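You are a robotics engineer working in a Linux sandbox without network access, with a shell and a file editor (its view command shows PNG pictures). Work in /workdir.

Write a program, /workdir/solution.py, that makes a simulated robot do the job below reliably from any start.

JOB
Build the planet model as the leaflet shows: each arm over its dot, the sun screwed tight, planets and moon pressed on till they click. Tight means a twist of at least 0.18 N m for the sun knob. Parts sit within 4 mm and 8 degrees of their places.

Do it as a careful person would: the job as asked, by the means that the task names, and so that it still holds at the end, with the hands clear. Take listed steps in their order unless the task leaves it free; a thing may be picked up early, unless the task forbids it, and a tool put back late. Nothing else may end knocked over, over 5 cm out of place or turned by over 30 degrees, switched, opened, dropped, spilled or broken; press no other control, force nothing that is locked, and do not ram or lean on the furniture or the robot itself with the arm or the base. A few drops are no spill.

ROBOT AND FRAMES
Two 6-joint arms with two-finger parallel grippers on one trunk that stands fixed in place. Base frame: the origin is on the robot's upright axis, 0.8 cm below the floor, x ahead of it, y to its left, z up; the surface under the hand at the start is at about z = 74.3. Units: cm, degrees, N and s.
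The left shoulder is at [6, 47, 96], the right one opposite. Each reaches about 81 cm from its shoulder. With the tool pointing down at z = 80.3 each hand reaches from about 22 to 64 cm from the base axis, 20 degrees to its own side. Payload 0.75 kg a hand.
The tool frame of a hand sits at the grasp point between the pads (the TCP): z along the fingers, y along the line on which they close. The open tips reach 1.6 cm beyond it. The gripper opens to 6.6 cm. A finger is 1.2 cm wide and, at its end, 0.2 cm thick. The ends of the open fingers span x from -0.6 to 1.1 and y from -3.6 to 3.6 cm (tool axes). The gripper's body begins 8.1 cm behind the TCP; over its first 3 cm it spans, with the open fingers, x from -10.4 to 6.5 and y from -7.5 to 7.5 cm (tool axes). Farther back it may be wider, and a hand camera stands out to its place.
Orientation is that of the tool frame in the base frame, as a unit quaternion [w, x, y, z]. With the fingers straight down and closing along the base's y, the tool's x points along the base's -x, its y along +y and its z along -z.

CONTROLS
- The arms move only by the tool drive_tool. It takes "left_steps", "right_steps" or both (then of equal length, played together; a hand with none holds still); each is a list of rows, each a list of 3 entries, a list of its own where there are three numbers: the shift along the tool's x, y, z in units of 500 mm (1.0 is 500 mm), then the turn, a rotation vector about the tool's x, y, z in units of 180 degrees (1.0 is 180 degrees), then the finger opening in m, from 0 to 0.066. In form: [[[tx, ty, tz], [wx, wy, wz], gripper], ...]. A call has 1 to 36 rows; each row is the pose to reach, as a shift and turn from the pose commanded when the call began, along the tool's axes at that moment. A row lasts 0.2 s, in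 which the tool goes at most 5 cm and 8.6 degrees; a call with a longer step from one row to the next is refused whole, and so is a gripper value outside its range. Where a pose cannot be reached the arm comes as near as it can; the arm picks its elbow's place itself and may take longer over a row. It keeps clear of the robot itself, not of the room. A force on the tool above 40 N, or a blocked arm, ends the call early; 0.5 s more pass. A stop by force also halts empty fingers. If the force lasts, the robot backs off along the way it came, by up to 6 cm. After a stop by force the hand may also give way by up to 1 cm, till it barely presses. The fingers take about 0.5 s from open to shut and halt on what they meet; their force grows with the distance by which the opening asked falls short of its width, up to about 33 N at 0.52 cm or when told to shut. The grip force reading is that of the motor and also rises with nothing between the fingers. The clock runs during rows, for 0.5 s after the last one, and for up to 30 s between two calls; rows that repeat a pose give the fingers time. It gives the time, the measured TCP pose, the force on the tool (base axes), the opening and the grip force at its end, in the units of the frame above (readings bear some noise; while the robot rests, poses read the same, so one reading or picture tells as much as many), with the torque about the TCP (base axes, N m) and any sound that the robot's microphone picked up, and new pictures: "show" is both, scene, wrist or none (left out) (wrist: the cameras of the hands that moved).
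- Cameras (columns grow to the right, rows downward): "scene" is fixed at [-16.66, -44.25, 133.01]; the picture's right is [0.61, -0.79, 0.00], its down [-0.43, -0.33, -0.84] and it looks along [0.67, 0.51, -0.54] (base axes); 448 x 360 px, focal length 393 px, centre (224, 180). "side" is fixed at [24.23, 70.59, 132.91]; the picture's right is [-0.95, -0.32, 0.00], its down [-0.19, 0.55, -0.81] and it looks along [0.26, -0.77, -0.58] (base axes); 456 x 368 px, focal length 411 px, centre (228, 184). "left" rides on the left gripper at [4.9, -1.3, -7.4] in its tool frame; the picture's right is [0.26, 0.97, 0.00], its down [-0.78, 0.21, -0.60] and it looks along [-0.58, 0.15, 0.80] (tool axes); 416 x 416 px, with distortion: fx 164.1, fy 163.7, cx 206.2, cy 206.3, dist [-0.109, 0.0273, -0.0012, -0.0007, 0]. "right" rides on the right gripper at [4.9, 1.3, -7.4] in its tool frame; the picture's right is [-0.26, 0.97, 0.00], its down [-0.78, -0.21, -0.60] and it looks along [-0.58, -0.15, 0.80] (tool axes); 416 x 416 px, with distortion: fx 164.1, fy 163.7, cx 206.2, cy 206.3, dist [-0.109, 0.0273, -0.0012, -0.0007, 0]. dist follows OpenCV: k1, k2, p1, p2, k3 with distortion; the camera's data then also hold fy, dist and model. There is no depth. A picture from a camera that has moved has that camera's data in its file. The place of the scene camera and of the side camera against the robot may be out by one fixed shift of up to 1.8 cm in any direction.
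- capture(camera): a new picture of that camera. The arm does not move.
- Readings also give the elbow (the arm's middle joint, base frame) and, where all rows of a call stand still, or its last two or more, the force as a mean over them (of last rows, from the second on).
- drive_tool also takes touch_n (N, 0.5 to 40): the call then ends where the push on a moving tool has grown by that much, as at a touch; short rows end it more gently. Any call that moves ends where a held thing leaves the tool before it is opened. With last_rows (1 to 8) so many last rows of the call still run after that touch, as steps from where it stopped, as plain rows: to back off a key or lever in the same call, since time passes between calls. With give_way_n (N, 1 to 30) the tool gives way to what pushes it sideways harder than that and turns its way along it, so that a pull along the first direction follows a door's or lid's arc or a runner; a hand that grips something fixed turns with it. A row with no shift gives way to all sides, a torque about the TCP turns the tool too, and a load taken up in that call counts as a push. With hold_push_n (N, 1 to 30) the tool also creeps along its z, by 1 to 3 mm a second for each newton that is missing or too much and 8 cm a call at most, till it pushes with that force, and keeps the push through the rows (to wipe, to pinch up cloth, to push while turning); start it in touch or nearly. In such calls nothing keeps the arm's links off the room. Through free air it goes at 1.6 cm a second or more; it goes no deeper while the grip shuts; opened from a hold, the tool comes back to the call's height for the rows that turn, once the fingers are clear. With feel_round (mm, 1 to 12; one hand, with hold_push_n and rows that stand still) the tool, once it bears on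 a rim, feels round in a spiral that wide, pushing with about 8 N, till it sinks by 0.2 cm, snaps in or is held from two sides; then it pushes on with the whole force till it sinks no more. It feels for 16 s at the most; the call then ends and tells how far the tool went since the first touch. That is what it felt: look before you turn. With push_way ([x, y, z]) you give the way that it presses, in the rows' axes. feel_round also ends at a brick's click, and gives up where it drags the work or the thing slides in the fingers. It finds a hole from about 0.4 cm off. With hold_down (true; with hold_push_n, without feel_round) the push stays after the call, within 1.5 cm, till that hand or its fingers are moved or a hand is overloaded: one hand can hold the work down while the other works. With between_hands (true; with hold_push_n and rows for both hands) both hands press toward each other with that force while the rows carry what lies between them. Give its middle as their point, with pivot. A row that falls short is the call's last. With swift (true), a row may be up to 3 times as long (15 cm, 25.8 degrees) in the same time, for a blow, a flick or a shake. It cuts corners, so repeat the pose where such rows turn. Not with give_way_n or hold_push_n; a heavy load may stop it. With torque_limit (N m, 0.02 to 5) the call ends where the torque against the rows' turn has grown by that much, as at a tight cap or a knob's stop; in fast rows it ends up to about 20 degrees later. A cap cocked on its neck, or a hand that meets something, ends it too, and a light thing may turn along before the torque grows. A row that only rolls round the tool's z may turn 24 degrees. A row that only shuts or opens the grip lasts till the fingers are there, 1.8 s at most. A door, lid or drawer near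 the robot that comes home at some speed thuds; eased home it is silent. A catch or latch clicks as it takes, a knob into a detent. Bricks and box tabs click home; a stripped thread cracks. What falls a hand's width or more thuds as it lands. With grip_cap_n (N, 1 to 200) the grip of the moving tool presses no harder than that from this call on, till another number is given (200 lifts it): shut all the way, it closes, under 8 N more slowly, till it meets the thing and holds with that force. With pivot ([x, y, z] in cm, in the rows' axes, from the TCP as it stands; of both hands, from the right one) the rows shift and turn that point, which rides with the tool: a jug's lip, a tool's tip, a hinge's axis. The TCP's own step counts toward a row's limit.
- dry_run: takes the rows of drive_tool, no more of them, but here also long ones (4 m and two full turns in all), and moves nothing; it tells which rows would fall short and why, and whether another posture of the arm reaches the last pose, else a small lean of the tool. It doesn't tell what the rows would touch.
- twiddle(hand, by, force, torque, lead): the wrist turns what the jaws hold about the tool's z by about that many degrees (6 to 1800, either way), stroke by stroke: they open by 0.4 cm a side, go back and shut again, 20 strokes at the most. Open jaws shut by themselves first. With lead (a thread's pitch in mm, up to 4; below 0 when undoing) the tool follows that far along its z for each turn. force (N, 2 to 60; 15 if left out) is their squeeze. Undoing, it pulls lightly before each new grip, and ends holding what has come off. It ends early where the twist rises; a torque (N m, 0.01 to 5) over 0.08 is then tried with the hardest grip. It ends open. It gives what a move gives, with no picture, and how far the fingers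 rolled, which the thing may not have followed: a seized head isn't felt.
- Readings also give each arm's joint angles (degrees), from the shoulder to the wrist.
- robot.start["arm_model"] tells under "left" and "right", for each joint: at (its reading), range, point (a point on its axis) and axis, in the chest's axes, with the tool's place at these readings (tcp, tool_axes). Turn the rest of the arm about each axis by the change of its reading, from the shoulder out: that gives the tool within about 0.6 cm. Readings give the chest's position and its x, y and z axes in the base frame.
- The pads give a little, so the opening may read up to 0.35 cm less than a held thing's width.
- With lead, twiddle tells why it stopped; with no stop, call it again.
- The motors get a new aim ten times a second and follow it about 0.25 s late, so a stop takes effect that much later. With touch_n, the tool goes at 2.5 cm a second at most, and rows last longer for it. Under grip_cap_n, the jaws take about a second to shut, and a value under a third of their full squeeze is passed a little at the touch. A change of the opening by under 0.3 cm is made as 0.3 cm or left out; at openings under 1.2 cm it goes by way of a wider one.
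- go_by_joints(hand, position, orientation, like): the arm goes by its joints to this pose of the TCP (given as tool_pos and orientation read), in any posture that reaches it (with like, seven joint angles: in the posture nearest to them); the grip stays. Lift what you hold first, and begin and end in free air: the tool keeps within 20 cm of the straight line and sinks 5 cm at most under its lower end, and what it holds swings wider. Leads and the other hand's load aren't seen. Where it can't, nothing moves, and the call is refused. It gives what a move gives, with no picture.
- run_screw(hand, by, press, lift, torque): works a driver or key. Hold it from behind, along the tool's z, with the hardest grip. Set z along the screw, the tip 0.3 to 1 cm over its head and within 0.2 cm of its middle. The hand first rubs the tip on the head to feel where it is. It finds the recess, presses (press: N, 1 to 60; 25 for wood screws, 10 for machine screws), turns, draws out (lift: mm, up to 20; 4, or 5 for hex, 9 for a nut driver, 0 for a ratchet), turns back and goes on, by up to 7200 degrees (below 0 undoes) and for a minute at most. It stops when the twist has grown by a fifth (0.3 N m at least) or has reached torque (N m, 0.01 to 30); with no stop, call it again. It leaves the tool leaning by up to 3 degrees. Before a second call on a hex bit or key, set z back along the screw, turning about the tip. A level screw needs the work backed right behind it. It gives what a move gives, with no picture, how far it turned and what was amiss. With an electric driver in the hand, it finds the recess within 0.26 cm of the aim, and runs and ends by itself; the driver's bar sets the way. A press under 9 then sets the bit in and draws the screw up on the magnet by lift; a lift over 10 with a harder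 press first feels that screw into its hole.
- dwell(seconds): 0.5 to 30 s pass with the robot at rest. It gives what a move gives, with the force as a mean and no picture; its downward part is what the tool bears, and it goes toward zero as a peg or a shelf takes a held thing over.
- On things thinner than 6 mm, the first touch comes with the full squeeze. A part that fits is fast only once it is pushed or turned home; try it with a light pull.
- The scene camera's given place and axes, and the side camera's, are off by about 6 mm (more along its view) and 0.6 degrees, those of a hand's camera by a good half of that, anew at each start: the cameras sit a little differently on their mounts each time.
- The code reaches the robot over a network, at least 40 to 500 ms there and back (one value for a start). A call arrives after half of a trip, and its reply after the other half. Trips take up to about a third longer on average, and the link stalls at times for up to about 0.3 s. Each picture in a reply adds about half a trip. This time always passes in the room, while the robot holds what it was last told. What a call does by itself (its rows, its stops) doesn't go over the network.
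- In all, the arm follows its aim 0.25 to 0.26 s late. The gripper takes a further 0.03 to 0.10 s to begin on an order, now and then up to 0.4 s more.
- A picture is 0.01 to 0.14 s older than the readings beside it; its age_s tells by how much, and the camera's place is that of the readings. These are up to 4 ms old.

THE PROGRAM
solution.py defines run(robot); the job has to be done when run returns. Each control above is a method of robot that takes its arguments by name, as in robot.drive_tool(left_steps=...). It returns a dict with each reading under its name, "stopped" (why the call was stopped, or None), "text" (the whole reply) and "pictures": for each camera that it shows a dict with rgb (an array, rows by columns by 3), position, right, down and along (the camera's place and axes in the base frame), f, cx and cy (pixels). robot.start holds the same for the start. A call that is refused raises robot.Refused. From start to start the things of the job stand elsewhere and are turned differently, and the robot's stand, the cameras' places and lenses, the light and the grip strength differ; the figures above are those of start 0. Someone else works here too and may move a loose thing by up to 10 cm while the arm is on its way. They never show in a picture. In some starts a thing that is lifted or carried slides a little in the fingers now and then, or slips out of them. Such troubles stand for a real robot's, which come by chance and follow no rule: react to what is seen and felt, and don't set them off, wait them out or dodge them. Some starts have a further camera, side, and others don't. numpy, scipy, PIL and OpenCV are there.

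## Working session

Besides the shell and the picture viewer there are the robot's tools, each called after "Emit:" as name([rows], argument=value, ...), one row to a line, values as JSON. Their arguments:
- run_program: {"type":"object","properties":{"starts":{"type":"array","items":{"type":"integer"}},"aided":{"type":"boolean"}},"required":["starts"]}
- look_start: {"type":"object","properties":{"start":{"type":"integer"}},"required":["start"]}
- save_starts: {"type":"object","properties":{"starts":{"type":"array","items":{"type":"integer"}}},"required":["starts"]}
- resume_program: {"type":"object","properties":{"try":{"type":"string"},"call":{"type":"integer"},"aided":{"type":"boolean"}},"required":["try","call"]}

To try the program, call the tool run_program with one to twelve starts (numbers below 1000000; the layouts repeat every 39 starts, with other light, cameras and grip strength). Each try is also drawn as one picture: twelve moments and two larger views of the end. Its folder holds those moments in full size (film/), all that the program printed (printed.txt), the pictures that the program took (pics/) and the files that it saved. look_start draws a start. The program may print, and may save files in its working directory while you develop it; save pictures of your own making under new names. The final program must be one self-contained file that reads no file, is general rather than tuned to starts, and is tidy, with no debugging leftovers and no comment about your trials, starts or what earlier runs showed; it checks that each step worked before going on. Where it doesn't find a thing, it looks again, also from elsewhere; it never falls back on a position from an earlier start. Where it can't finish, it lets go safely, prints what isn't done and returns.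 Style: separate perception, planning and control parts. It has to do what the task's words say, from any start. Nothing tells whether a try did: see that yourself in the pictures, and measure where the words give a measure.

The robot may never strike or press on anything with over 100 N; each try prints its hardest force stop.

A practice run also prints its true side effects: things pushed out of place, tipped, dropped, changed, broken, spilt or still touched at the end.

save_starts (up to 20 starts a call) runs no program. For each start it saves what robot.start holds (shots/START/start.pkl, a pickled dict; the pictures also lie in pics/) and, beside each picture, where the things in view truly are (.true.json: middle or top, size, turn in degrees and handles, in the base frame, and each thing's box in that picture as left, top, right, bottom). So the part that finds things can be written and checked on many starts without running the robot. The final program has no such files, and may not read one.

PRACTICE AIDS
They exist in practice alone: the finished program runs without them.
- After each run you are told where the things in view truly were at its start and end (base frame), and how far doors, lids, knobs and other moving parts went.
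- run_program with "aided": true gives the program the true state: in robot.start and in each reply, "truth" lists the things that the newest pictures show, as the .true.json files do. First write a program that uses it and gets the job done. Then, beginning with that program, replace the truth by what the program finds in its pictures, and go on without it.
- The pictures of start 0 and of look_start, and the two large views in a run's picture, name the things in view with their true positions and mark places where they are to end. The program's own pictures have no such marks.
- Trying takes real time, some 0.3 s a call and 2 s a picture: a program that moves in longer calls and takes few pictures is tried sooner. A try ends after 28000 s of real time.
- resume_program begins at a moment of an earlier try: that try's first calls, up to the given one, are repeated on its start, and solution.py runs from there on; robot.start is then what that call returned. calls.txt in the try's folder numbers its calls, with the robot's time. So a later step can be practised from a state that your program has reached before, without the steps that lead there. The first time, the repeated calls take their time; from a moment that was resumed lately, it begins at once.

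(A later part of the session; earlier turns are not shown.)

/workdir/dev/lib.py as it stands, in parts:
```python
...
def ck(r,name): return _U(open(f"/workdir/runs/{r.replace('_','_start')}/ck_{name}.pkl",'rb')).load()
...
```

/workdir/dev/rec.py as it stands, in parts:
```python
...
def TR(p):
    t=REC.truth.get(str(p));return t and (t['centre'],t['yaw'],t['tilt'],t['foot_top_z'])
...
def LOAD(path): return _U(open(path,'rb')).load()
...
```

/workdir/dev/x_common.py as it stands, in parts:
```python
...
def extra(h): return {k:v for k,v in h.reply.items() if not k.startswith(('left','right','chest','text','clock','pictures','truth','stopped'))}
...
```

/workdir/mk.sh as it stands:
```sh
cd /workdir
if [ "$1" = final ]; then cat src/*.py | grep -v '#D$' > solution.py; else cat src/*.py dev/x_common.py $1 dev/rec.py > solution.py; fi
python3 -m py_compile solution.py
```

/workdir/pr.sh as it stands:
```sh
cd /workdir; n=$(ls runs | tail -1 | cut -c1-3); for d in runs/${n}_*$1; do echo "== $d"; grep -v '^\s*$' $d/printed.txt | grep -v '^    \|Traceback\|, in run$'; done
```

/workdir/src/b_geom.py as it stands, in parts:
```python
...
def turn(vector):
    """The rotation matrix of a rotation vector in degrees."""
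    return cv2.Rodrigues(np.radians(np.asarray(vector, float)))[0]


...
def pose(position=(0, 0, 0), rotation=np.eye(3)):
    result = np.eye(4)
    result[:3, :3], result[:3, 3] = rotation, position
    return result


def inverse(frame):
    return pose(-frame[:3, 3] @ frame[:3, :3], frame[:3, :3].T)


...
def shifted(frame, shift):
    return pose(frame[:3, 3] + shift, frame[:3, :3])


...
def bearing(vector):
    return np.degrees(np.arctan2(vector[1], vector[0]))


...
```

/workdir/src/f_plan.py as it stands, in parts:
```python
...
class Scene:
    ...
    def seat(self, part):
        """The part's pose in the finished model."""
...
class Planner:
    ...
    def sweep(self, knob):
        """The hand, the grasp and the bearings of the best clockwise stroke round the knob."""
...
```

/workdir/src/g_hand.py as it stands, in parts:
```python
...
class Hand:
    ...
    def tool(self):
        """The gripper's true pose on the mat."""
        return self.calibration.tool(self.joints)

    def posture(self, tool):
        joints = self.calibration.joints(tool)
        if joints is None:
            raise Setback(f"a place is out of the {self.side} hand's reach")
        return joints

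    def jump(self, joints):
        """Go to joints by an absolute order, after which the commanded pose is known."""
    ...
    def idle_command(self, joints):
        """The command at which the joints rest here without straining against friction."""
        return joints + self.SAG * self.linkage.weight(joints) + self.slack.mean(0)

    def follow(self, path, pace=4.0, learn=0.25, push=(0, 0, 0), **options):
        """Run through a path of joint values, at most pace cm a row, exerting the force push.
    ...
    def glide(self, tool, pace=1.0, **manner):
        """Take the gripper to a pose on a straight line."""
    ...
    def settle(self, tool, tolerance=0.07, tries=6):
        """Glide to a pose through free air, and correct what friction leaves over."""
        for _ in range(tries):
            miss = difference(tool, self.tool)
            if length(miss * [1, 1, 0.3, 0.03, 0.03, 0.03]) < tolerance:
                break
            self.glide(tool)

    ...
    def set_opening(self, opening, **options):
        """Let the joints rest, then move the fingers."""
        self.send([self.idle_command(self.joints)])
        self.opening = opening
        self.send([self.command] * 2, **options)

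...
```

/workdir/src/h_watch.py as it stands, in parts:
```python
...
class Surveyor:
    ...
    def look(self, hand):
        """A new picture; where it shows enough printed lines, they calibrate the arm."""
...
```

```bash
cd /workdir && cat src/h_watch.py src/i_build.py; for f in x_common x_a x_c rec lib ed show; do echo "#### $f"; cat dev/$f.py; done
```

```text
# ======================================================================================
# Control: looking round
# ======================================================================================

class Surveyor:
    """Takes the hands' cameras about and keeps the scene up to date."""

    # Places of the left hand from the dial's middle, with heading and lean; the right mirrors them.
    TOUR = [((-10, 6, 20), 100, -10), ((-6, 12, 24), 180, 0), ((0, 18, 19), 70, -10), ((-10, 20, 18), 225, 0),
            ((-8, 24, 20), 180, 0), ((-4, 26, 20), 135, 0), ((0, 30, 19), 90, 0), ((3, 30, 18), 270, 0)]

    def __init__(self, robot):
        self.robot, self.scene = robot, Scene()
        self.hands = [Hand(robot, side, pose([-50, 0, -74.3])) for side in ("left", "right")]
        self.planner = Planner(self.scene, self.hands)

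    def look(self, hand):
        """A new picture; where it shows enough printed lines, they calibrate the arm."""
        view, dial = hand.picture(), self.scene.dial
        view.pose, spread = hand.calibration.predict(hand.joints, hand.mount)
        fix = locate(view, spread, None if dial.pose is None else dial.pose[:2, 3])
        view.located = fix is not None
        if view.located:
            hand.calibration.correct(hand.joints, hand.mount, view.pose, fix.information)
            if fix.centre is not None:
                rotation = np.eye(3) if dial.pose is None else dial.pose[:3, :3]
                self.scene.move_dial(pose(np.r_[fix.centre, 0], rotation))
        view.mask_gripper(view.pose @ inverse(hand.mount), hand.width)
        return view

    def tour(self, hand):
        """Pictures of the hand's half of the table, from above all that stands on it."""
        views = []
        for place, heading, lean in self.TOUR:
            middle = np.zeros(3) if self.scene.dial.pose is None else self.scene.dial.pose[:3, 3]
            tool = pose(middle + np.multiply(place, [1, hand.sign, 1]), aim(heading * hand.sign, lean))
            while (joints := hand.calibration.joints(tool)) is None or joints[2] < 30:
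                tool = shifted(tool, [-1, hand.sign, 0])
            hand.follow([joints])
            views.append(self.look(hand))
        hand.follow([hand.home])
        return views

    def survey(self):
        """Calibrate both hands and find the dial, the leaflet, the mat and the parts."""
        scene, views = self.scene, []
        for hand in self.hands:
            hand.jump(hand.home)
        for hand in self.hands:
            seen = self.tour(hand)
            mean = View(dict(self.robot.start["pictures"][hand.side], rgb=np.mean([v.rgb for v in seen], 0)))
            mean.pose = hand.mount
            hand.remount(fit_mount(mean, hand.width))
            for view in seen:
                view.mask_gripper(view.pose @ inverse(hand.mount), hand.width)
            views += [view for view in seen if view.located]
        if scene.dial.pose is None:
            raise Setback("the dial was not found")
        centre = scene.dial.pose[:2, 3]
        scene.move_dial(pose(np.r_[centre, 0], turn(Z * find_dial_yaw(centre, views))))
        mosaic = Mosaic(views, centre + [-30, -44], centre + [36, 44])
        scene.leaflet.pose, scene.mat = find_leaflet(scene.leaflet, mosaic), find_mat(mosaic)
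        for part, frame in find_parts(scene.parts, mosaic, scene.obstacles()).items():
            part.pose = frame
        scene.clutter = find_clutter(mosaic, scene.mat, scene.obstacles())

    def travel(self, hand, joints):
        """Take a hand to joints through free air, after the other one has made room."""
        for other in self.hands:
            if other is not hand and other.load is None and np.abs(other.joints - other.home)[:3].max() > 5:
                other.follow(self.planner.route(other, np.r_[other.home[:5], other.joints[5]]))
        hand.follow(self.planner.route(hand, joints))

    def reach(self, hand, tool):
        self.travel(hand, hand.posture(tool))


# ======================================================================================
# Control: building
# ======================================================================================

class Builder(Surveyor):
    """Carries out the leaflet's steps, one part after the other."""

    def pick(self, part, move):
        """Go down to a part, watching it all the way, grip it and lift it."""
        hand, views, rise = move.hand, [], self.planner.rise(part, move.source)
        part.pose, hand.opening = move.source, part.span + JAW_ROOM
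        self.reach(hand, shifted(part.pose @ move.grasp, Z * rise))
        for height in (rise, 3.5, 1.2):
            hand.settle(shifted(part.pose @ move.grasp, Z * height), 0.2)
            views.append(self.look(hand))
            frame = track(part, part.pose, views, spread_of(0.3, 0.03, 1.0 * (part.kind == "arm") + 0.01, 3))
            if frame is None:
                part.lose()
                raise Setback(f"the {part} is not where it was")
            D('  fit', views[-1].index, views[-1].located, difference(frame, part.pose)) #D
            part.pose = frame
        hand.settle(part.pose @ move.grasp, 0.06)
        D('  at', difference(hand.tool, part.pose @ move.grasp), hand.force) #D
        hand.set_opening(0)
        D('  closed', hand.width, difference(hand.tool, part.pose @ move.grasp)) #D
        hand.load, hand.hold = part, squared(part, inverse(hand.tool) @ part.pose)
        hand.glide(shifted(hand.tool, Z * rise))
        self.check_hold(hand)

    def check_hold(self, hand):
        """See how the part lies in the fingers now."""
        part, view = hand.load, self.look(hand)
        tool = view.pose @ inverse(hand.mount)
        axes = np.kron(np.eye(2), (tool @ hand.hold)[:3, :3])
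        frame = track(part, tool @ hand.hold, [view], axes @ spread_of(0.25, 0.05, 0.3, 3) @ axes.T)
        if frame is None or hand.width < 2 * part.radius - 0.5:
            raise Setback(f"the {part} is not in the fingers")
        D('  hold', view.index, view.located, difference(frame, tool @ hand.hold), 'tilt %.1f' % tilt(frame), hand.width, TR(part)) #D
        hand.hold, part.pose = inverse(tool) @ frame, frame

    def release(self, hand, rise):
        """Open the fingers and take the hand straight up."""
        part = hand.load
        part.pose = hand.tool @ hand.hold
        hand.set_opening(part.span + JAW_ROOM)
        hand.load = None
        hand.glide(shifted(hand.tool, Z * rise))

    def set_down(self, part, move):
        """Put the held part down, so that it can be taken in another way."""
        hand = move.hand
        self.reach(hand, shifted(move.target, 6 * Z) @ inverse(hand.hold))
        for height in (5, 0.6):
            hand.settle(shifted(move.target, Z * height) @ inverse(hand.hold), 0.2)
            self.check_hold(hand)
        hand.glide(shifted(move.target, -0.1 * Z) @ inverse(hand.hold), 0.3, learn=0)
        self.release(hand, 6)
        part.pose[2, 3] = move.target[2, 3]
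        self.look(hand) #D
        D('  put', TR(part)) #D

    def thread(self, part, move):
        """Slide the held arm or collar down the post."""
        hand, dial = move.hand, self.scene.dial
        seat, bottom = inverse(dial.pose) @ move.target, move.target[2, 3] - part.foot

        def tool_at(height):
            return shifted(dial.pose @ seat, Z * (height - bottom)) @ inverse(hand.hold)

        self.reach(hand, tool_at(POST_TOP + 2))
        for height in (POST_TOP + 0.4, POST_TOP + 0.3, POST_TOP - 1.2):
            self.check_hold(hand)
            hand.settle(tool_at(height))
        for height in list(np.arange(POST_SHOULDER - 0.3, bottom + 0.5, -2.0)) + [bottom]:
            for force in (0, 3, 8, 14):
                hand.glide(tool_at(height), 0.4, learn=0, push=-force * Z)
                D('  down %.1f' % (height - bottom), force, difference(hand.tool @ hand.hold, tool_at(height) @ hand.hold), hand.force) #D
                if hand.tool[2, 3] - tool_at(height)[2, 3] < 0.8:
                    break
        hand.glide(tool_at(bottom), 0.4, learn=0, push=-7 * Z)
        D('  home', difference(hand.tool @ hand.hold, dial.pose @ seat), hand.force) #D
        self.release(hand, POST_TOP + 2 - bottom)
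        part.pose, part.fitted = dial.pose @ seat, True
        self.look(hand)
        D('  end', TR(part), TR(dial), dial.pose[:2, 3]) #D

    def engage(self, hand, seat, tip):
        """Lower the held part's socket over the pin, whose tip it meets so far above its seat."""
        def tool_at(height):
            return shifted(seat(), Z * height) @ inverse(hand.hold)

        def level():
            return hand.tool[2, 3] - tool_at(0)[2, 3]

        for offset in np.r_[np.zeros((2, 3)), 0.13 * spoke(np.arange(0, 720, 144.0))]:
            hand.settle(tool_at(tip + 0.4), 0.15)
            self.check_hold(hand)
            above = hand.dipped(hand.posture(shifted(tool_at(tip), offset)), -0.3)
            hand.settle(hand.calibration.tool(above), 0.06, 12)
            D('  hover', difference(hand.tool @ hand.hold, seat())) #D
            hand.follow([hand.dipped(hand.joints, level() - tip + 0.6)], learn=0)
            D('  dip', difference(hand.tool @ hand.hold, seat()), hand.force) #D
            hand.glide(tool_at(tip - 0.5), learn=0, push=-3 * Z)
            D('  in', difference(hand.tool @ hand.hold, seat()), hand.force) #D
            if level() < tip - 0.25:
                return
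        raise Setback(f"the {hand.load} does not go over its pin")
#### x_common

def bring(S,p,last):
    for k in range(4):
        t=_time.process_time();m,fin=S.planner.next_move(p);g=m.grasp
        print(p,m.hand.side,'lean %.0f y-bearing %.0f cost %.1f'%(np.degrees(np.arcsin(g[2,0])),bearing(g[:,1]),m.cost),fin,'%.0fs'%(_time.process_time()-t))
        S.pick(p,m)
        if fin: return last(p,m)
        S.set_down(p,m)
def observe(S,h,point,shun=(),el=(0,8,16),ds=(11,14,18,23)):
    o,=[o for o in S.hands if o is not h];o.opening=6.6
    q=S.planner.viewpoint(o,point,el,ds,shun)
    if q is None: print('no viewpoint');return
    o.follow(S.planner.route(o,q));v=S.look(o);print('  obs',v.index,v.located,point-v.position);return v
def extra(h): return {k:v for k,v in h.reply.items() if not k.startswith(('left','right','chest','text','clock','pictures','truth','stopped'))}
def hover(S,p,m):
    h=m.hand;S.reach(h,shifted(m.target,Z*3.5)@inverse(h.hold))
    for z in (1.5,1.4):
        S.check_hold(h);h.settle(shifted(m.target,Z*z)@inverse(h.hold),.05)
    p.pose=h.tool@h.hold;pt=p.pose[:3,3]-Z*p.foot
    v=observe(S,h,pt)
    if v: observe(S,h,pt,[unit(pt-v.position)])
    return m
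#### x_a

def bring(S,p,last):
    for k in range(4):
        t=_time.process_time();m,fin=S.planner.next_move(p);g=m.grasp
        print(p,m.hand.side,'lean %.0f y-bearing %.0f cost %.1f'%(np.degrees(np.arcsin(g[2,0])),bearing(g[:,1]),m.cost),fin,'%.0fs'%(_time.process_time()-t))
        S.pick(p,m)
        if fin: return last(p,m)
        S.set_down(p,m)
def run(robot):
    S=Builder(robot);S.survey();sc=S.scene;print(TR(sc.dial),sc.dial.pose[:2,3],[str(p) for p in sc.parts if p.pose is None])
    for p in sc.parts[:7]:
        SAVE(S,p.name);bring(S,p,S.thread)
    SAVE(S,'sun')
#### x_c

def run(robot):
    S,m=LOAD('/workdir/runs/014_start0/ck_hover.pkl');sc=S.scene;p=sc.parts[7];h=m.hand;pl=S.planner;o=S.hands[1]
    def rep(t): print(t,h.force,h.reply[h.side+'_torque'],h.width,extra(h),TR(p),TR(sc.dial)[:2])
    S.engage(h,lambda:m.target,1.1);S.look(h);rep('push')
    S.release(h,4);S.look(h);rep('free');p.depth=0.2;p.fitted=True
    h,g,A=pl.sweep(p);print(h.side,np.degrees(np.arcsin(g[2,0])),A)
    def at(a): return pose(np.r_[sc.dial.pose[:2,3],p.pose[2,3]],turn(Z*a))
    h.opening=p.span+1.2;mid=len(A)//2
    S.reach(h,shifted(at(A[mid])@g,Z*4));S.look(h);h.settle(at(A[mid])@g,.2)
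    h.follow([h.calibration.joints(at(a)@g) for a in A[:mid][::-1]])
    for stroke in range(30):
        S.look(h);h.settle(at(A[0])@g,.12,3);h.set_opening(0);held=inverse(at(A[0]))@h.tool;print(' grip',difference(h.tool,at(A[0])@g))
        try: h.follow([h.calibration.joints(at(a)@held) for a in A[1:]],learn=0,push=-2*Z,torque_limit=0.22)
        except Setback as e:
            print(e,h.reply['text']);S.look(h);rep('stop');print(bearing((h.tool@inverse(held))[:3,0]));SAVE((S,h,held,A),'tight');return
        S.look(h);rep(stroke);p.pose[2,3]-=(A[0]-A[-1])/3600
        h.set_opening(p.span+1.2);h.follow([h.calibration.joints(at(a)@g) for a in A[-2::-1]])
#### rec

# ---- development recorder ----
import pickle as _pk, time as _time, traceback as _tb, sys as _sys
np.set_printoptions(precision=2, suppress=True, linewidth=170)
_VIEWS=[];D=print
class _Rec:
    def __init__(s, robot): s._r = robot; s.start = robot.start; s.Refused = robot.Refused; s.log = [('start', {}, robot.start)]; s.truth={}
    def __getattr__(s, name):
        if name.startswith('__'): raise AttributeError(name)
        def f(**k):
            try: r = getattr(s._r, name)(**k)
            except s.Refused as e: s.log.append((name, k, str(e))); raise
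            if r.get('truth') and name=='capture':
                T=r['truth'];T=T.get('things',T) if isinstance(T,dict) else T
                for t in T: s.truth[t['name']]=t
            s.log.append((name, k, r)); return r
        return f
_look=Surveyor.look
def _look2(s,hand):
    v=_look(s,hand);v.index=len(_VIEWS)
    _VIEWS.append(dict({k:x for k,x in v.__dict__.items() if k!='tones'},rgb=v.rgb.astype(np.uint8),side=hand.side,mount=hand.mount,width=hand.width,hold=hand.hold,load=str(hand.load),call=len(REC.log)-1,
        poses={str(t):t.pose for t in s.scene.parts+[s.scene.dial,s.scene.leaflet]},truth=dict(REC.truth),by=_sys._getframe(1).f_code.co_name,base=hand.calibration.base()))
    return v
Surveyor.look=_look2
def TR(p):
    t=REC.truth.get(str(p));return t and (t['centre'],t['yaw'],t['tilt'],t['foot_top_z'])
class _P(_pk.Pickler):
    def persistent_id(s,o):
        if o is REC: return 'REC'
        if isinstance(o,type) and globals().get(o.__name__) is o and o.__module__==__name__: return o.__name__
class _U(_pk.Unpickler):
    def persistent_load(s,k): return globals()[k]
def SAVE(o,name):
    with open(f'ck_{name}.pkl','wb') as f: _P(f).dump(o)
    print('checkpoint',name,'call',sum(not isinstance(r,str) for _,_,r in REC.log)-1)
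def LOAD(path): return _U(open(path,'rb')).load()
_run = run
def run(robot):
    global REC
    REC = _Rec(robot); t = _time.time()
    try: _run(REC)
    except Exception: _tb.print_exc(file=_sys.stdout); print('CRASH')
    finally:
        _pk.dump(REC.log, open('log.pkl', 'wb')); _pk.dump(_VIEWS, open('views.pkl', 'wb')); print('real', round(_time.time() - t), 'cpu', round(_time.process_time()), 'views', len(_VIEWS)); print(' ' * 2600)
#### lib
import sys,glob,pickle,time
sys.path.insert(0,'/workdir')
from tools import *
for f in sorted(glob.glob('/workdir/src/*.py')): exec(compile(open(f).read(),f,'exec'))
np.set_printoptions(precision=2, suppress=True, linewidth=170)
def getlog(r):
    return pickle.load(open(sorted(glob.glob(f'/workdir/runs/{r}*/log.pkl'))[0] if 'start' not in r else f'/workdir/runs/{r}/log.pkl','rb'))
class Fake:
    class Refused(Exception): pass
    def __init__(s,log): s.start=log[0][2]
def frames(log,side,stand=None):
    h=Hand(Fake(log),side,pose([-50,0,-74.3]) if stand is None else stand);out=[]
    for n,k,r in log[1:]:
        if isinstance(r,str): continue
        if f'{side}_tool_pos' in r: h.read(r)
        if side in (r.get('pictures') or {}): out.append((h.joints.copy(),h.width,View(r['pictures'][side])))
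    return h,out
def mkview(d):
    v=View.__new__(View);v.__dict__.update(d);v.rgb=v.rgb.astype(np.float32);m=v.rgb[mat_mask(v.rgb)];v.tones=tone(v.rgb*(MAT_COLOUR/np.median(m,0) if len(m)>500 else 1));return v
def sv(n):
    o=pickle.load(open(f'/workdir/tmp/sv{n}.pkl','rb'))
    return [mkview(d) for d in o['left']+o['right']],o
def crop(v,point,half,size=300,draw=(),up=True):
    """virtual pinhole looking at point; half = cm half-width"""
    a=unit(point-v.position);r=unit(np.cross(a,Z)) if abs(a[2])<.98 else unit(np.cross(a,X));d=np.cross(a,r)
    g=np.linspace(-half,half,size);P=point+g[None,:,None]*r+g[:,None,None]*d
    im=cv2.remap(v.rgb,v.project(P).astype(np.float32),None,cv2.INTER_CUBIC).clip(0,255).astype(np.uint8)
    for k,Q in enumerate(draw):
        w=Q-v.position;w=w*length(point-v.position)/(w@a)[:,None]
        for x,y in np.c_[w@r,w@d]/half*(size-1)/2+(size-1)/2:
            if abs(x)<1e4 and abs(y)<1e4: cv2.circle(im,(int(round(x)),int(round(y))),1 if size>330 else 0,[(255,0,255),(0,255,255),(255,0,0)][k%3],-1)
    return im
def outl(p,f,v): return apply(f,p.outline(apply(inverse(f),v.position))[0])
def true_pose(t,M):
    p=[p for p in make_parts() if str(p)==t['name']][0]
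    c=np.array([*t['centre'][:2],t['foot_top_z'][0]+p.foot])
    if p.kind=='arm': c-=(t['size'][0]/2-1.3)*spoke(t['yaw'])
    return M@pose(c,turn(Z*t['yaw']))
def true_world(n):
    T=truth(n);st=load(n);d=T['star dial']
    class R: start=st
    M=pose([-50,0,-d['foot_top_z'][0]]);H=[Hand(R,s,M) for s in('left','right')]
    for h in H: h.joints=h.home
    sc=Scene();sc.dial.pose=M@pose([*d['centre'][:2],d['foot_top_z'][0]],turn(Z*d['yaw']));sc.mat[1,2]=-.8
    for p in sc.parts:
        if str(p) in T: p.pose=true_pose(T[str(p)],M)
    return sc,H,Planner(sc,H)
def views(r):
    return [mkview(d) for d in pickle.load(open(sorted(glob.glob(f'/workdir/runs/{r}/views.pkl' if 'start' in r else f'/workdir/runs/{r}*/views.pkl'))[0],'rb'))]
def label(im,t): cv2.putText(im,str(t),(3,13),0,0.45,(255,255,255),1);return im
def moves(r,S=None):
    L=getlog(r.replace('_','_start'));H={h.side:h for h in S.hands} if S else {s:Hand(Fake(L),s,pose()) for s in('left','right')};C={s:h.linkage.forward(h.command) for s,h in H.items()};out=[]
    for i,(n,k,rep) in enumerate(L):
        if isinstance(rep,str): continue
        if n=='go_by_joints':
            C[k['hand']]=pose(k['position'],Rotation.from_quat(np.roll(k['orientation'],-1)).as_matrix());H[k['hand']].read(rep)
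        if n=='drive_tool':
            s='left' if 'left_steps' in k else 'right';h=H[s];j0=h.joints;h.read(rep)
            P=[C[s]]+[C[s]@pose(np.array(a)*50,turn(np.array(b)*180)) for a,b,g in k[s+'_steps']];C[s]=P[-1]
            out.append(dict(i=i,side=s,cmd=np.array([h.linkage.solve(p) for p in P]),j0=j0,j=h.joints,w=h.linkage.weight(h.joints),F=h.force,T=np.array(rep[s+'_torque']),open=k[s+'_steps'][-1][2],h=h,rep=rep,k=k))
    return out
REC=None;D=print
def TR(p): return None
class _U(pickle.Unpickler):
    def persistent_load(s,k): return globals()[k]
def ck(r,name): return _U(open(f"/workdir/runs/{r.replace('_','_start')}/ck_{name}.pkl",'rb')).load()
def why(S,p,frame):
    pl=S.planner
    for h in S.hands:
        sp=np.r_[pl.surroundings(h,p,parked=True),p.spheres(frame)[length(p.body[:,:3])>1.3]]
        for c,g in pl.grasps(p,frame):
            t=frame@g;q=h.calibration.joints(t);q2=h.calibration.joints(shifted(t,Z*pl.rise(p,frame)))
            if q is None: continue
            boxes,_=gripper_shape(round(p.span+1.2,1));gap=box_gaps(apply(inverse(t),sp[:,:3]),boxes).min(1)-sp[:,3]
            print(h.side,'lean %.0f yb %.0f'%(np.degrees(np.arcsin(g[2,0])),bearing(g[:,1])),np.round(q),'%.1f %.1f'%(pl.strain(h,q),pl.strain(h,q2)),'gap %.2f'%gap.min(),sp[gap.argmin()],'%.1f'%pl.station_cost(h,p,frame,g,pl.surroundings(h,p,parked=True),pl.rise(p,frame)))
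def plan_map(S,name='a'):
    im=np.full((700,1000,3),255,np.uint8);c=S.scene.dial.pose[:3,3];f=lambda p:(int(500-(p[1]-c[1])*10),int(400-(p[0]-c[0])*10))
    cv2.rectangle(im,f(S.scene.mat[0]),f(S.scene.mat[1]),(0,150,0))
    for s in S.scene.obstacles(): cv2.circle(im,f(s),int(s[3]*10),(255,0,0) if s[3]==.25 and s[2]==.25 else (0,0,0))
    return im
#### ed
def sub(f,*pairs):
    p='/workdir/src/'+f if '/' not in f else f;s=open(p).read()
    for a,b in zip(pairs[::2],pairs[1::2]):
        assert s.count(a)==1,(s.count(a),a)
        s=s.replace(a,b)
    open(p,'w').write(s)
def cut(f,a,b,new):
    p='/workdir/src/'+f if '/' not in f else f;s=open(p).read();assert s.count(a)==1,(s.count(a),a)
    i=s.index(a);j=len(s) if b is None else s.index(b,i+1);open(p,'w').write(s[:i]+new+s[j:])
#### show
from lib import *
parts={str(p):p for p in make_parts()};ims=[];s=float(sys.argv[1])
for a in sys.argv[2:]:
    if '_' in a: V=views(a.replace('_','_start'));continue
    i=int(a)%len(V)
    v=V[i];nx=V[min(i+1,len(V)-1)];im=cv2.resize(((v.rgb/255)**.8*255).astype(np.uint8),None,fx=s,fy=s,interpolation=cv2.INTER_CUBIC)
    for n,p in parts.items():
        f=v.pose@inverse(v.mount)@(nx.hold if nx.load==n else v.hold) if v.load==n else nx.poses[n]
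        if f is None: continue
        if v.load==n: print(i,n,'support %.2f likeness %.2f'%(edge_support(p,f,[v]).mean(),likeness(p,f,[v])),len(edge_support(p,f,[v])))
        for x,y in (v.project(outl(p,f,v))+.5)*s-.5:
            if abs(x)+abs(y)<1e4: cv2.circle(im,(int(round(x)),int(round(y))),0,(255,0,255))
    ims.append(label(im[:int(s*300)].copy(),f'{i} {v.by} {v.located}'))
sheet('a',ims,min(len(ims),int(1560/416/s)),1)
```

View /workdir/start0/pics/000_scene.png

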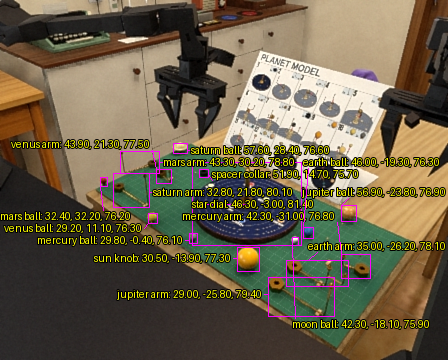

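```bash
cd /workdir && git add -A src dev mk.sh pr.sh tools.py >/dev/null 2>&1; git -c user.name=a -c user.email=a@b commit -qm "wip" ; ls runs; ls runs/020_start0; sh pr.sh | tail -40; cat tools.py; cat dev/u6.py dev/u9.py dev/par.sh
```

```text
003_start10
004_start0
005_start0
005_start14
006_start0
007_start6
008_start10
008_start14
008_start15
008_start16
008_start18
008_start26
008_start30
008_start35
008_start36
008_start6
009_start10
010_start10
011_start0
012_start0
012_start1
012_start2
012_start3
013_start0
013_start1
013_start2
013_start3
014_start0
015_start0
016_start3
017_start3
018_start0
019_start0
020_start0
calls.txt
ck_tight.pkl
film
film.png
log.pkl
pics
printed.txt
solution.py
views.pkl
 grip [ 0.03  0.04  0.11 -0.26 -0.48  0.66]
8 [ -5.9 -13.8   0.8] [-0.45, 0.21, 0.2] 3.87 {} ([46.2, -2.9, 89.1], 49.0, 0, [86.9, 91.2]) ([46.2, -2.9, 81.4], -94.0)
 grip [ 0.18  0.04  0.68  0.39 -0.62  0.12]
9 [ -6.8 -16.8  -1.4] [-0.01, -0.21, 0.21] 3.89 {} ([46.3, -2.9, 89.0], -98.0, 0, [86.9, 91.2]) ([46.3, -2.9, 81.4], -94.0)
 grip [ 0.1  -0.05  0.47 -0.07 -0.34  0.58]
10 [ -6.5 -14.9   0.6] [0.13, -0.1, 0.23] 3.9 {} ([46.3, -2.8, 89.0], 114.0, 0, [86.8, 91.2]) ([46.3, -2.8, 81.4], -94.0)
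 grip [-0.05 -0.11  0.07 -0.12 -0.23 -0.06]
11 [-12.5 -19.8   1.9] [0.45, -0.18, 0.18] 3.83 {} ([46.3, -2.9, 89.0], -34.0, 0, [86.8, 91.1]) ([46.3, -2.9, 81.4], -94.0)
 grip [ 0.13  0.03  0.57  0.01 -0.11  0.28]
12 [ -7.3 -15.3  -0.1] [-0.02, -0.2, 0.18] 3.98 {} ([46.3, -2.9, 88.9], 178.0, 0, [86.8, 91.1]) ([46.3, -2.9, 81.4], -94.0)
 grip [ 0.05 -0.08 -0.08 -0.14 -0.11  0.21]
13 [-10.3 -18.    1.5] [0.18, 0.05, 0.2] 3.85 {} ([46.3, -2.9, 88.9], 30.0, 0, [86.7, 91.0]) ([46.3, -2.9, 81.4], -94.0)
 grip [ 0.07 -0.03  0.44  0.09 -0.27  0.26]
14 [ -9.  -17.1   0.6] [-0.2, -0.01, 0.42] 4.0 {} ([46.3, -2.9, 88.8], -117.0, 0, [86.7, 91.0]) ([46.3, -2.9, 81.4], -94.0)
 grip [ 0.1  -0.01  0.46  0.06 -0.06  0.27]
stopped in row 7 (right hand): the torque grew by the amount asked; the commanded pose is now the measured one clock: 750.1
left_tool_pos: [34.27, 42.01, 106.37]
left_orientation: [-0.001, 0.938, 0.348, 0.002]
left_wrist_force: [-0.6, -0.5, -0.9]
left_torque: [0.04, -0.06, -0.06]
left_width: 5.38
left_grasp_force: 0.1
left_joint angles: [10.1, -13.8, 0.0, 104.2, -0.2, 89.3, -129.2]
left_elbow: [4.7, 47.18, 126.62]
right_tool_pos: [45.79, -2.27, 89.22]
right_orientation: [0.208, -0.628, 0.737, 0.141]
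right_wrist_force: [-11.5, -8.8, -2.4]
right_torque: [-0.04, -0.61, -0.47]
right_width: 4.0
right_grasp_force: 32.7
right_joint angles: [43.6, 37.3, 0.0, 71.3, 19.8, 47.7, -47.7]
right_elbow: [22.61, -31.19, 116.3]
right joints allow a turn about the tool's z of: [220.0, -120.0]
chest position: [-0.02, 0.0, 96.01]
chest axes: [[1.0, 0.0, 0.0], [0.0, 1.0, 0.0], [0.0, 0.0, 1.0]]
stopped in row 7 (right hand): the torque grew by the amount asked; the commanded pose is now the measured one
stop [-11.5  -8.8  -2.4] [-0.04, -0.61, -0.47] 4.0 {} ([46.3, -2.9, 88.8], -161.0, 0, [86.7, 91.0]) ([46.3, -2.9, 81.4], -93.0)
-96.89094180244123
checkpoint tight call 146
real 933 cpu 5 views 36
import pickle, json, numpy as np, cv2
def load(n): return pickle.load(open(f'/workdir/shots/{n}/start.pkl','rb'))
def truth(n):
    d={}
    import glob
    for f in glob.glob(f'/workdir/shots/{n}/pics/*.true.json'):
        for t in json.load(open(f))['things']: d[t['name']]=t
    return d
def save(name,rgb,s=1,interp=cv2.INTER_CUBIC):
    if s!=1: rgb=cv2.resize(rgb,None,fx=s,fy=s,interpolation=interp)
    cv2.imwrite(f'/workdir/tmp/{name}.png',rgb[...,::-1] if rgb.ndim==3 else rgb)
def rd(p): return cv2.imread(p)[...,::-1].copy()
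def sheet(name,paths,cols=2,s=2,rot=False,crop=None):
    ims=[]
    for p in paths:
        im=rd(p) if isinstance(p,str) else p
        if crop: im=im[crop[1]:crop[3],crop[0]:crop[2]]
        if rot: im=im[::-1,::-1]
        im=cv2.resize(im,None,fx=s,fy=s,interpolation=cv2.INTER_CUBIC if s>=1 else cv2.INTER_AREA)
        if isinstance(p,str): cv2.putText(im,p.split('/')[-1][:-4],(5,16),0,0.5,(255,0,255),1)
        ims.append(im)
    h=max(i.shape[0] for i in ims);w=max(i.shape[1] for i in ims)
    ims=[np.pad(i,((0,h-i.shape[0]),(0,w-i.shape[1]),(0,0))) for i in ims]
    while len(ims)%cols: ims.append(np.zeros_like(ims[0]))
    save(name,np.vstack([np.hstack(ims[i:i+cols]) for i in range(0,len(ims),cols)]))
from lib import *
for n in map(int,sys.argv[1:]):
    V,o=sv(n);t0=time.time();c=o['centre'];m=Mosaic(V,c+[-28,-42],c+[34,42])
    dial=make_dial();yaw=find_dial_yaw(c,V);dial.pose=pose(np.r_[c,0],turn(Z*yaw));lf=make_leaflet();lf.pose=find_leaflet(lf,m)
    P=make_parts();F=find_parts(P,m,np.r_[dial.spheres(),lf.spheres()]);my=bearing(o['M'][:3,0])
    txt='%d yaw %.1f leaflet %s %.0f sup %.2f:'%(n,wrap(yaw-my-o['truth']['star dial']['yaw']),lf.pose[:2,3]-c,bearing(lf.pose[:3,0]),edge_support(lf,lf.pose,V).mean())
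    for p in P:
        if p not in F: txt+=f' MISS({p})';continue
        t=true_pose(o['truth'][str(p)],o['M']);e=length(t[:2,3]-F[p][:2,3]);txt+=' %.1f'%e
        if e>.6: txt+=f'({p})'
        if p.kind=='arm': txt+='/%.0f/%.0f'%(wrap(bearing(t[:3,0])-bearing(F[p][:3,0])),np.degrees(np.arccos(F[p][2,2]))-o['truth'][str(p)]['tilt'])
    print(txt,'%.0fs'%(time.time()-t0))
    o['found']={str(p):f for p,f in F.items()};o['found'][str(dial)]=dial.pose;o['found'][str(lf)]=lf.pose;pickle.dump(o,open(f'/workdir/tmp/sv{n}.pkl','wb'))
from lib import *
for n in map(int,sys.argv[1:]):
    sc,H,pl=true_world(n);txt='%2d'%n;t0=time.time()
    c=sc.dial.pose[:3,3];sc.mat=np.array([c+[-19,-33,-.8],c+[14,33,0]])
    for p in sc.parts:
        if p.pose is not None: p.pose[2,3]=p.foot
    for p in sc.parts:
        txt+=' '
        for k in range(4):
            if p.pose is None: break
            try: m,fin=pl.next_move(p)
            except Blocked as e: txt+=f'[{e}]';break
            txt+='%s%.0f%s'%(m.hand.side[0],np.degrees(np.arcsin(m.grasp[2,0])),'c'*int(p.kind=='arm' and abs(wrap(bearing(m.grasp[:,1])-90,60))<5))
            if fin: break
            txt+='>' if m.target[2,3]-p.foot<1 else '^';p.pose=m.target
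        p.pose=sc.seat(p);p.fitted=True
    print(txt,'%.0fs'%(time.time()-t0))
# par.sh script args... : run a dev script over its arguments on both CPUs
s=$1; shift; echo "$@" | tr ' ' '\n' | OMP_NUM_THREADS=1 OPENBLAS_NUM_THREADS=1 xargs -P2 -n1 python3 $sbash: git: command not found
```

```bash
cd /workdir && mkdir -p bak && cp -r src bak/src_a && cat > dev/x_d.py <<'E'

def run(robot):
    S,h,held,A=LOAD('/workdir/runs/020_start0/ck_tight.pkl');sc=S.scene;p=sc.parts[7];pl=S.planner
    def rep(t): print(t,h.force,h.reply[h.side+'_torque'],h.width,extra(h),'%.1f'%bearing((h.tool@inverse(held))[:3,0]))
    def at(a): return pose(np.r_[sc.dial.pose[:2,3],p.pose[2,3]],turn(Z*a))
    h.set_opening(p.span+1.2);h.glide(shifted(h.tool,4*Z),learn=0);h.jump(h.idle_command(h.joints));print(h.reply['stopped'])
    _,g,A=pl.sweep(p);print(A,p.pose[2,3],sc.seat(p)[2,3])
    h.settle(shifted(at(A[-1])@g,Z*4),.3);S.look(h);h.settle(at(A[-1])@g,.12);h.set_opening(0);held=inverse(at(A[-1]))@h.tool
    for a in A[-2:-16:-1]:
        h.follow([h.posture(at(a)@held)],learn=0);rep(a)
    S.look(h);print(TR(p),TR(sc.dial))
    h.set_opening(p.span+1.2);h.follow([h.posture(at(a)@g) for a in A[-16::-1]]);h.settle(at(A[0])@g,.12,3);h.set_opening(0);held=inverse(at(A[0]))@h.tool
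    for k,a in enumerate(A[1:]):
        h.follow([h.posture(at(a)@held)],learn=0);rep(a)
        if k>=8 and k%2==0: S.look(h);print(TR(p),TR(sc.dial))
E
sh mk.sh dev/x_d.py
```

```text
(no output)
```

Emit:
resume_program(try="020_start0", call=469, aided=true)

```text
start 0: the program ran to its end; ended at 755 s after 4 calls; force stops 0; side effects: none; picture: runs/021_start0/film.png
truly, at the start (base frame, cm): star dial middle [46.3, -3.0, 81.4], turned -95.0 degrees; saturn arm middle [32.8, 21.8, 80.1], turned -95.0 degrees; jupiter arm middle [29.0, -25.8, 79.4], turned -95.0 degrees; mars arm middle [43.3, 30.2, 78.8], turned 160.0 degrees; earth arm middle [35.0, -26.2, 78.1], turned -95.0 degrees; venus arm middle [43.9, 21.3, 77.5], turned -110.0 degrees; mercury arm middle [42.3, -31.0, 76.8], turned 100.0 degrees; spacer collar middle [51.9, 14.7, 75.7], turned 177.0 degrees; saturn ball middle [57.6, 28.4, 76.6], turned -136.0 degrees; jupiter ball middle [56.9, -23.8, 76.9], turned -107.0 degrees; mars ball middle [32.4, 32.2, 76.2], turned -6.0 degrees; earth ball middle [46.0, -19.3, 76.3], turned -1.0 degrees; moon ball middle [42.3, -18.1, 75.9], turned 75.0 degrees; venus ball middle [29.2, 11.1, 76.3], turned -83.0 degrees; mercury ball middle [29.8, -0.4, 76.1], turned -175.0 degrees; sun knob middle [30.5, -13.9, 77.3], turned -95.0 degrees
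truly, at the end (base frame, cm): star dial middle [46.2, -3.0, 81.4], turned -93.0 degrees; saturn arm middle [46.5, 2.4, 82.7], turned 86.0 degrees; jupiter arm middle [45.9, -7.6, 83.3], turned -93.0 degrees; mars arm middle [49.6, -1.3, 84.0], turned 27.0 degrees; earth arm middle [42.2, -5.0, 84.6], turned -154.0 degrees; venus arm middle [48.0, -4.2, 85.3], turned -34.0 degrees; mercury arm middle [45.0, -2.2, 85.9], turned 146.0 degrees; spacer collar middle [46.3, -3.0, 86.1], turned -95.0 degrees; saturn ball middle [57.6, 28.4, 76.6], turned -136.0 degrees; jupiter ball middle [56.8, -23.8, 76.9], turned -107.0 degrees; mars ball middle [32.4, 32.1, 76.2], turned -6.0 degrees; earth ball middle [45.9, -19.3, 76.3], turned -1.0 degrees; moon ball middle [42.2, -18.1, 75.9], turned 75.0 degrees; venus ball middle [29.2, 11.1, 76.3], turned -83.0 degrees; mercury ball middle [29.8, -0.5, 76.1], turned -175.0 degrees; sun knob middle [46.2, -3.0, 88.8], turned -160.0 degrees
```

```bash
cd /workdir && cat runs/021_start0/printed.txt | grep -v '^\s*$' | tail -30
```

```text
None
[-179, -186, -193, -200, -207, -214, -221, -228, -235, -242, -249, -256, -263, -270] 13.821504829543896 13.8
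Traceback (most recent call last):
  File "solution.py", line 1622, in run
    try: _run(REC)
         ~~~~^^^^^
  File "solution.py", line 1574, in run
    h.settle(shifted(at(A[-1])@g,Z*4),.3);S.look(h);h.settle(at(A[-1])@g,.12);h.set_opening(0);held=inverse(at(A[-1]))@h.tool
    ~~~~~~~~^^^^^^^^^^^^^^^^^^^^^^^^^^^^^
  File "solution.py", line 1331, in settle
    self.glide(tool)
    ~~~~~~~~~~^^^^^^
  File "solution.py", line 1320, in glide
    path = [self.posture(nudged(start, share * step)) for share in shares]
            ~~~~~~~~~~~~^^^^^^^^^^^^^^^^^^^^^^^^^^^^^
  File "solution.py", line 1262, in posture
    raise Setback(f"a place is out of the {self.side} hand's reach")
<run_path>.Setback: a place is out of the right hand's reach
CRASH
real 8 cpu 1 views 0
```

```bash
cd /workdir && head -12 runs/020_start0/printed.txt; sed -i 's/_,g,A=pl.sweep(p);print(A,/g=held;print(A,/' dev/x_d.py && sh mk.sh dev/x_d.py; cd dev; python3 - <<'E'
from lib import *
S,h,held,A=ck('020_0','tight');p=S.scene.parts[7]
hh,g,B=S.planner.sweep(p);print(hh.side,np.degrees(np.arcsin(g[2,0])),B,A)
E
```

```text
  hold 0 True [-0.02 -0.01 -0.   -0.   -0.   -0.  ] tilt 0.3 3.89 ([46.1, -2.8, 90.2], -63.0, 1, [88.0, 92.4])
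  hover [ 0.03  0.01  1.38  0.04 -0.17 -0.11]
  dip [ 0.02  0.02  0.71  0.48  0.06 -0.22] [-1.7  3.   1.1]
  in [ 0.06  0.02  0.6  -0.08 -0.36 -0.05] [ 5.6 -9.7 10. ]
push [ 5.6 -9.7 10. ] [0.31, 0.12, 0.06] 3.87 {} ([46.1, -2.9, 89.4], -64.0, 0, [87.3, 91.6]) ([46.1, -2.9, 81.4], -94.0)
free [-1.6  0.4 -5. ] [-0.09, -0.14, 0.02] 5.38 {} ([46.1, -2.9, 89.4], -64.0, 0, [87.3, 91.6]) ([46.1, -2.9, 81.4], -94.0)
right -31.999999999999982 [-53, -60, -67, -74, -81, -88, -95, -102, -109, -116, -123, -130, -137, -144, -151, -158, -165, -172, -179, -186, -193, -200]
 grip [ 0.04  0.13  0.36  0.11 -0.38  0.24]
0 [ -9.  -16.7   0.6] [0.12, 0.02, 0.18] 3.93 {} ([46.2, -2.9, 89.4], 147.0, 0, [87.2, 91.6]) ([46.2, -2.9, 81.4], -95.0)
 grip [ 0.13 -0.01 -0.11 -0.07 -0.29 -0.13]
1 [ -5.7 -15.5   0.1] [-0.43, 0.13, 0.17] 3.85 {} ([46.2, -2.9, 89.4], 0.0, 0, [87.2, 91.5]) ([46.2, -2.9, 81.4], -95.0)
 grip [ 0.11  0.06  0.28  0.05 -0.29  0.08]
left -31.999999999999982 [-179, -186, -193, -200, -207, -214, -221, -228, -235, -242, -249, -256, -263, -270] [-53, -60, -67, -74, -81, -88, -95, -102, -109, -116, -123, -130, -137, -144, -151, -158, -165, -172, -179, -186, -193, -200]
```

Emit:
resume_program(try="020_start0", call=469, aided=true)

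```text
start 0: the program ran to its end; ended at 811 s after 64 calls; force stops 0; side effects: planets sun is still touched; picture: runs/022_start0/film.png
truly, at the start (base frame, cm): star dial middle [46.3, -3.0, 81.4], turned -95.0 degrees; saturn arm middle [32.8, 21.8, 80.1], turned -95.0 degrees; jupiter arm middle [29.0, -25.8, 79.4], turned -95.0 degrees; mars arm middle [43.3, 30.2, 78.8], turned 160.0 degrees; earth arm middle [35.0, -26.2, 78.1], turned -95.0 degrees; venus arm middle [43.9, 21.3, 77.5], turned -110.0 degrees; mercury arm middle [42.3, -31.0, 76.8], turned 100.0 degrees; spacer collar middle [51.9, 14.7, 75.7], turned 177.0 degrees; saturn ball middle [57.6, 28.4, 76.6], turned -136.0 degrees; jupiter ball middle [56.9, -23.8, 76.9], turned -107.0 degrees; mars ball middle [32.4, 32.2, 76.2], turned -6.0 degrees; earth ball middle [46.0, -19.3, 76.3], turned -1.0 degrees; moon ball middle [42.3, -18.1, 75.9], turned 75.0 degrees; venus ball middle [29.2, 11.1, 76.3], turned -83.0 degrees; mercury ball middle [29.8, -0.4, 76.1], turned -175.0 degrees; sun knob middle [30.5, -13.9, 77.3], turned -95.0 degrees
truly, at the end (base frame, cm): star dial middle [45.9, -3.2, 81.4], turned -99.0 degrees; saturn arm middle [46.8, 2.1, 82.7], turned 80.0 degrees; jupiter arm middle [45.1, -7.7, 83.3], turned -100.0 degrees; mars arm middle [49.4, -1.9, 84.0], turned 20.0 degrees; earth arm middle [41.6, -4.7, 84.6], turned -160.0 degrees; venus arm middle [47.5, -4.6, 85.2], turned -40.0 degrees; mercury arm middle [44.7, -2.3, 85.9], turned 139.0 degrees; spacer collar middle [45.9, -3.3, 86.1], turned -102.0 degrees; saturn ball middle [57.6, 28.4, 76.6], turned -136.0 degrees; jupiter ball middle [56.8, -23.8, 76.9], turned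 -107.0 degrees; mars ball middle [32.4, 32.1, 76.2], turned -6.0 degrees; earth ball middle [45.9, -19.3, 76.3], turned -1.0 degrees; moon ball middle [42.2, -18.1, 75.9], turned 75.0 degrees; venus ball middle [29.2, 11.1, 76.3], turned -83.0 degrees; mercury ball middle [29.8, -0.5, 76.1], turned -175.0 degrees; sun knob middle [45.9, -3.2, 88.8], turned 152.0 degrees
```

```bash
cd /workdir && sh pr.sh
```

```text
== runs/022_start0
None
[-53, -60, -67, -74, -81, -88, -95, -102, -109, -116, -123, -130, -137, -144, -151, -158, -165, -172, -179, -186, -193, -200] 13.821504829543896 13.8
-193 [10.3 21.8 -0.4] [-0.28, 0.01, -0.5] 3.87 {} 166.5
-186 [11.8 20.2  0.3] [-0.46, 0.02, -0.43] 3.87 {} 173.5
-179 [ 8.7 17.7 -0.1] [-0.37, -0.05, -0.44] 3.87 {} -179.6
-172 [ 8.9 14.3 -0.6] [-0.26, 0.05, -0.47] 3.87 {} -172.6
-165 [ 8.9 13.4  0.6] [-0.18, 0.19, -0.47] 3.87 {} -165.8
-158 [ 7.9 13.7  0.2] [-0.15, 0.07, -0.41] 3.87 {} -158.7
-151 [ 6.6 12.7 -0.6] [-0.08, -0.01, -0.35] 3.87 {} -151.8
-144 [ 7.6 12.4 -0.2] [-0.05, 0.17, -0.32] 3.87 {} -145.0
-137 [ 8.2 11.7  0.3] [-0.09, 0.22, -0.32] 3.87 {} -138.0
-130 [ 8.5 13.3  0.5] [0.02, 0.09, -0.28] 3.87 {} -130.5
-123 [-6.8 -6.4  3.8] [0.04, 0.0, -0.18] 3.87 {} -123.2
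-116 [-13.2 -13.8   1.5] [0.14, -0.21, -0.25] 3.87 {} -116.0
-109 [-14.  -13.2   1.6] [0.11, 0.01, -0.25] 3.87 {} -109.4
-102 [-14.6 -14.4   2.2] [-0.1, -0.2, -0.22] 3.87 {} -101.6
([46.1, -3.0, 88.9], -62.0, 0, [86.7, 91.0]) ([46.1, -3.0, 81.4], -93.0, 0, [75.1, 87.8])
-60 [18.8 13.   0.4] [0.08, 0.04, 0.28] 4.0 {} -59.5
-67 [18.2 15.8 -0.4] [-0.08, 0.48, 0.21] 4.0 {} -66.9
-74 [17.1 14.7 -0.5] [-0.05, 0.4, 0.25] 3.99 {} -74.0
-81 [17.2 14.1 -0.8] [0.1, 0.38, 0.28] 3.99 {} -80.8
-88 [15.3 13.5 -0.6] [-0.02, 0.31, 0.33] 3.99 {} -87.5
-95 [15.5 13.7 -1.6] [-0.03, 0.3, 0.37] 3.99 {} -94.7
-102 [14.4 12.1 -2.2] [0.13, 0.33, 0.36] 3.99 {} -101.5
-109 [13.9 13.4 -2. ] [-0.02, 0.42, 0.37] 3.99 {} -108.8
-116 [13.3 12.7 -1.3] [0.09, 0.32, 0.35] 3.99 {} -115.3
([46.2, -3.1, 88.8], -125.0, 0, [86.7, 91.0]) ([46.2, -3.1, 81.4], -94.0, 0, [75.1, 87.8])
-123 [ 9.9 10.3 -1. ] [0.04, 0.0, 0.42] 3.99 {} -122.1
-130 [ -8.2 -11.3  -0.5] [0.35, 0.04, 0.35] 3.99 {} -129.7
([46.2, -3.1, 88.8], -139.0, 0, [86.7, 91.0]) ([46.2, -3.1, 81.4], -94.0, 0, [75.1, 87.8])
-137 [ -7.2 -12.   -0.6] [0.05, -0.06, 0.51] 3.99 {} -135.9
-144 [ -8.4 -12.5   0.6] [0.01, 0.09, 0.53] 3.99 {} -142.9
([46.2, -3.1, 88.8], -152.0, 0, [86.7, 91.0]) ([46.2, -3.1, 81.4], -94.0, 0, [75.1, 87.8])
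-151 [ -7.2 -12.7   0.6] [0.13, -0.03, 0.56] 3.99 {} -150.1
-158 [ -7.7 -12.9   0.5] [0.04, 0.08, 0.55] 3.99 {} -156.9
([46.2, -3.1, 88.8], -166.0, 0, [86.7, 91.0]) ([46.2, -3.1, 81.4], -94.0, 0, [75.1, 87.8])
-165 [ -6.2 -11.5  -0.9] [-0.07, 0.11, 0.62] 3.99 {} -163.9
-172 [ -5.6 -13.   -0.4] [-0.02, 0.01, 0.66] 3.99 {} -170.9
([46.2, -3.1, 88.8], 180.0, 0, [86.7, 91.0]) ([46.2, -3.1, 81.4], -94.0, 0, [75.1, 87.8])
-179 [ -7.4 -14.4  -0.4] [0.03, -0.01, 0.67] 3.99 {} -178.2
-186 [ -9.9 -17.2  -0.6] [0.25, -0.13, 0.72] 3.99 {} 175.0
([46.0, -3.1, 88.8], 166.0, 0, [86.7, 91.0]) ([46.0, -3.1, 81.4], -97.0, 0, [75.1, 87.8])
-193 [ -9.7 -17.8  -0.3] [0.14, -0.07, 0.75] 3.99 {} 167.8
-200 [ -9.4 -19.2  -0.6] [-0.24, -0.06, 0.77] 3.99 {} 161.2
([45.9, -3.2, 88.8], 152.0, 0, [86.7, 91.0]) ([45.9, -3.2, 81.4], -99.0, 0, [75.1, 87.8])
real 190 cpu 1 views 9
```

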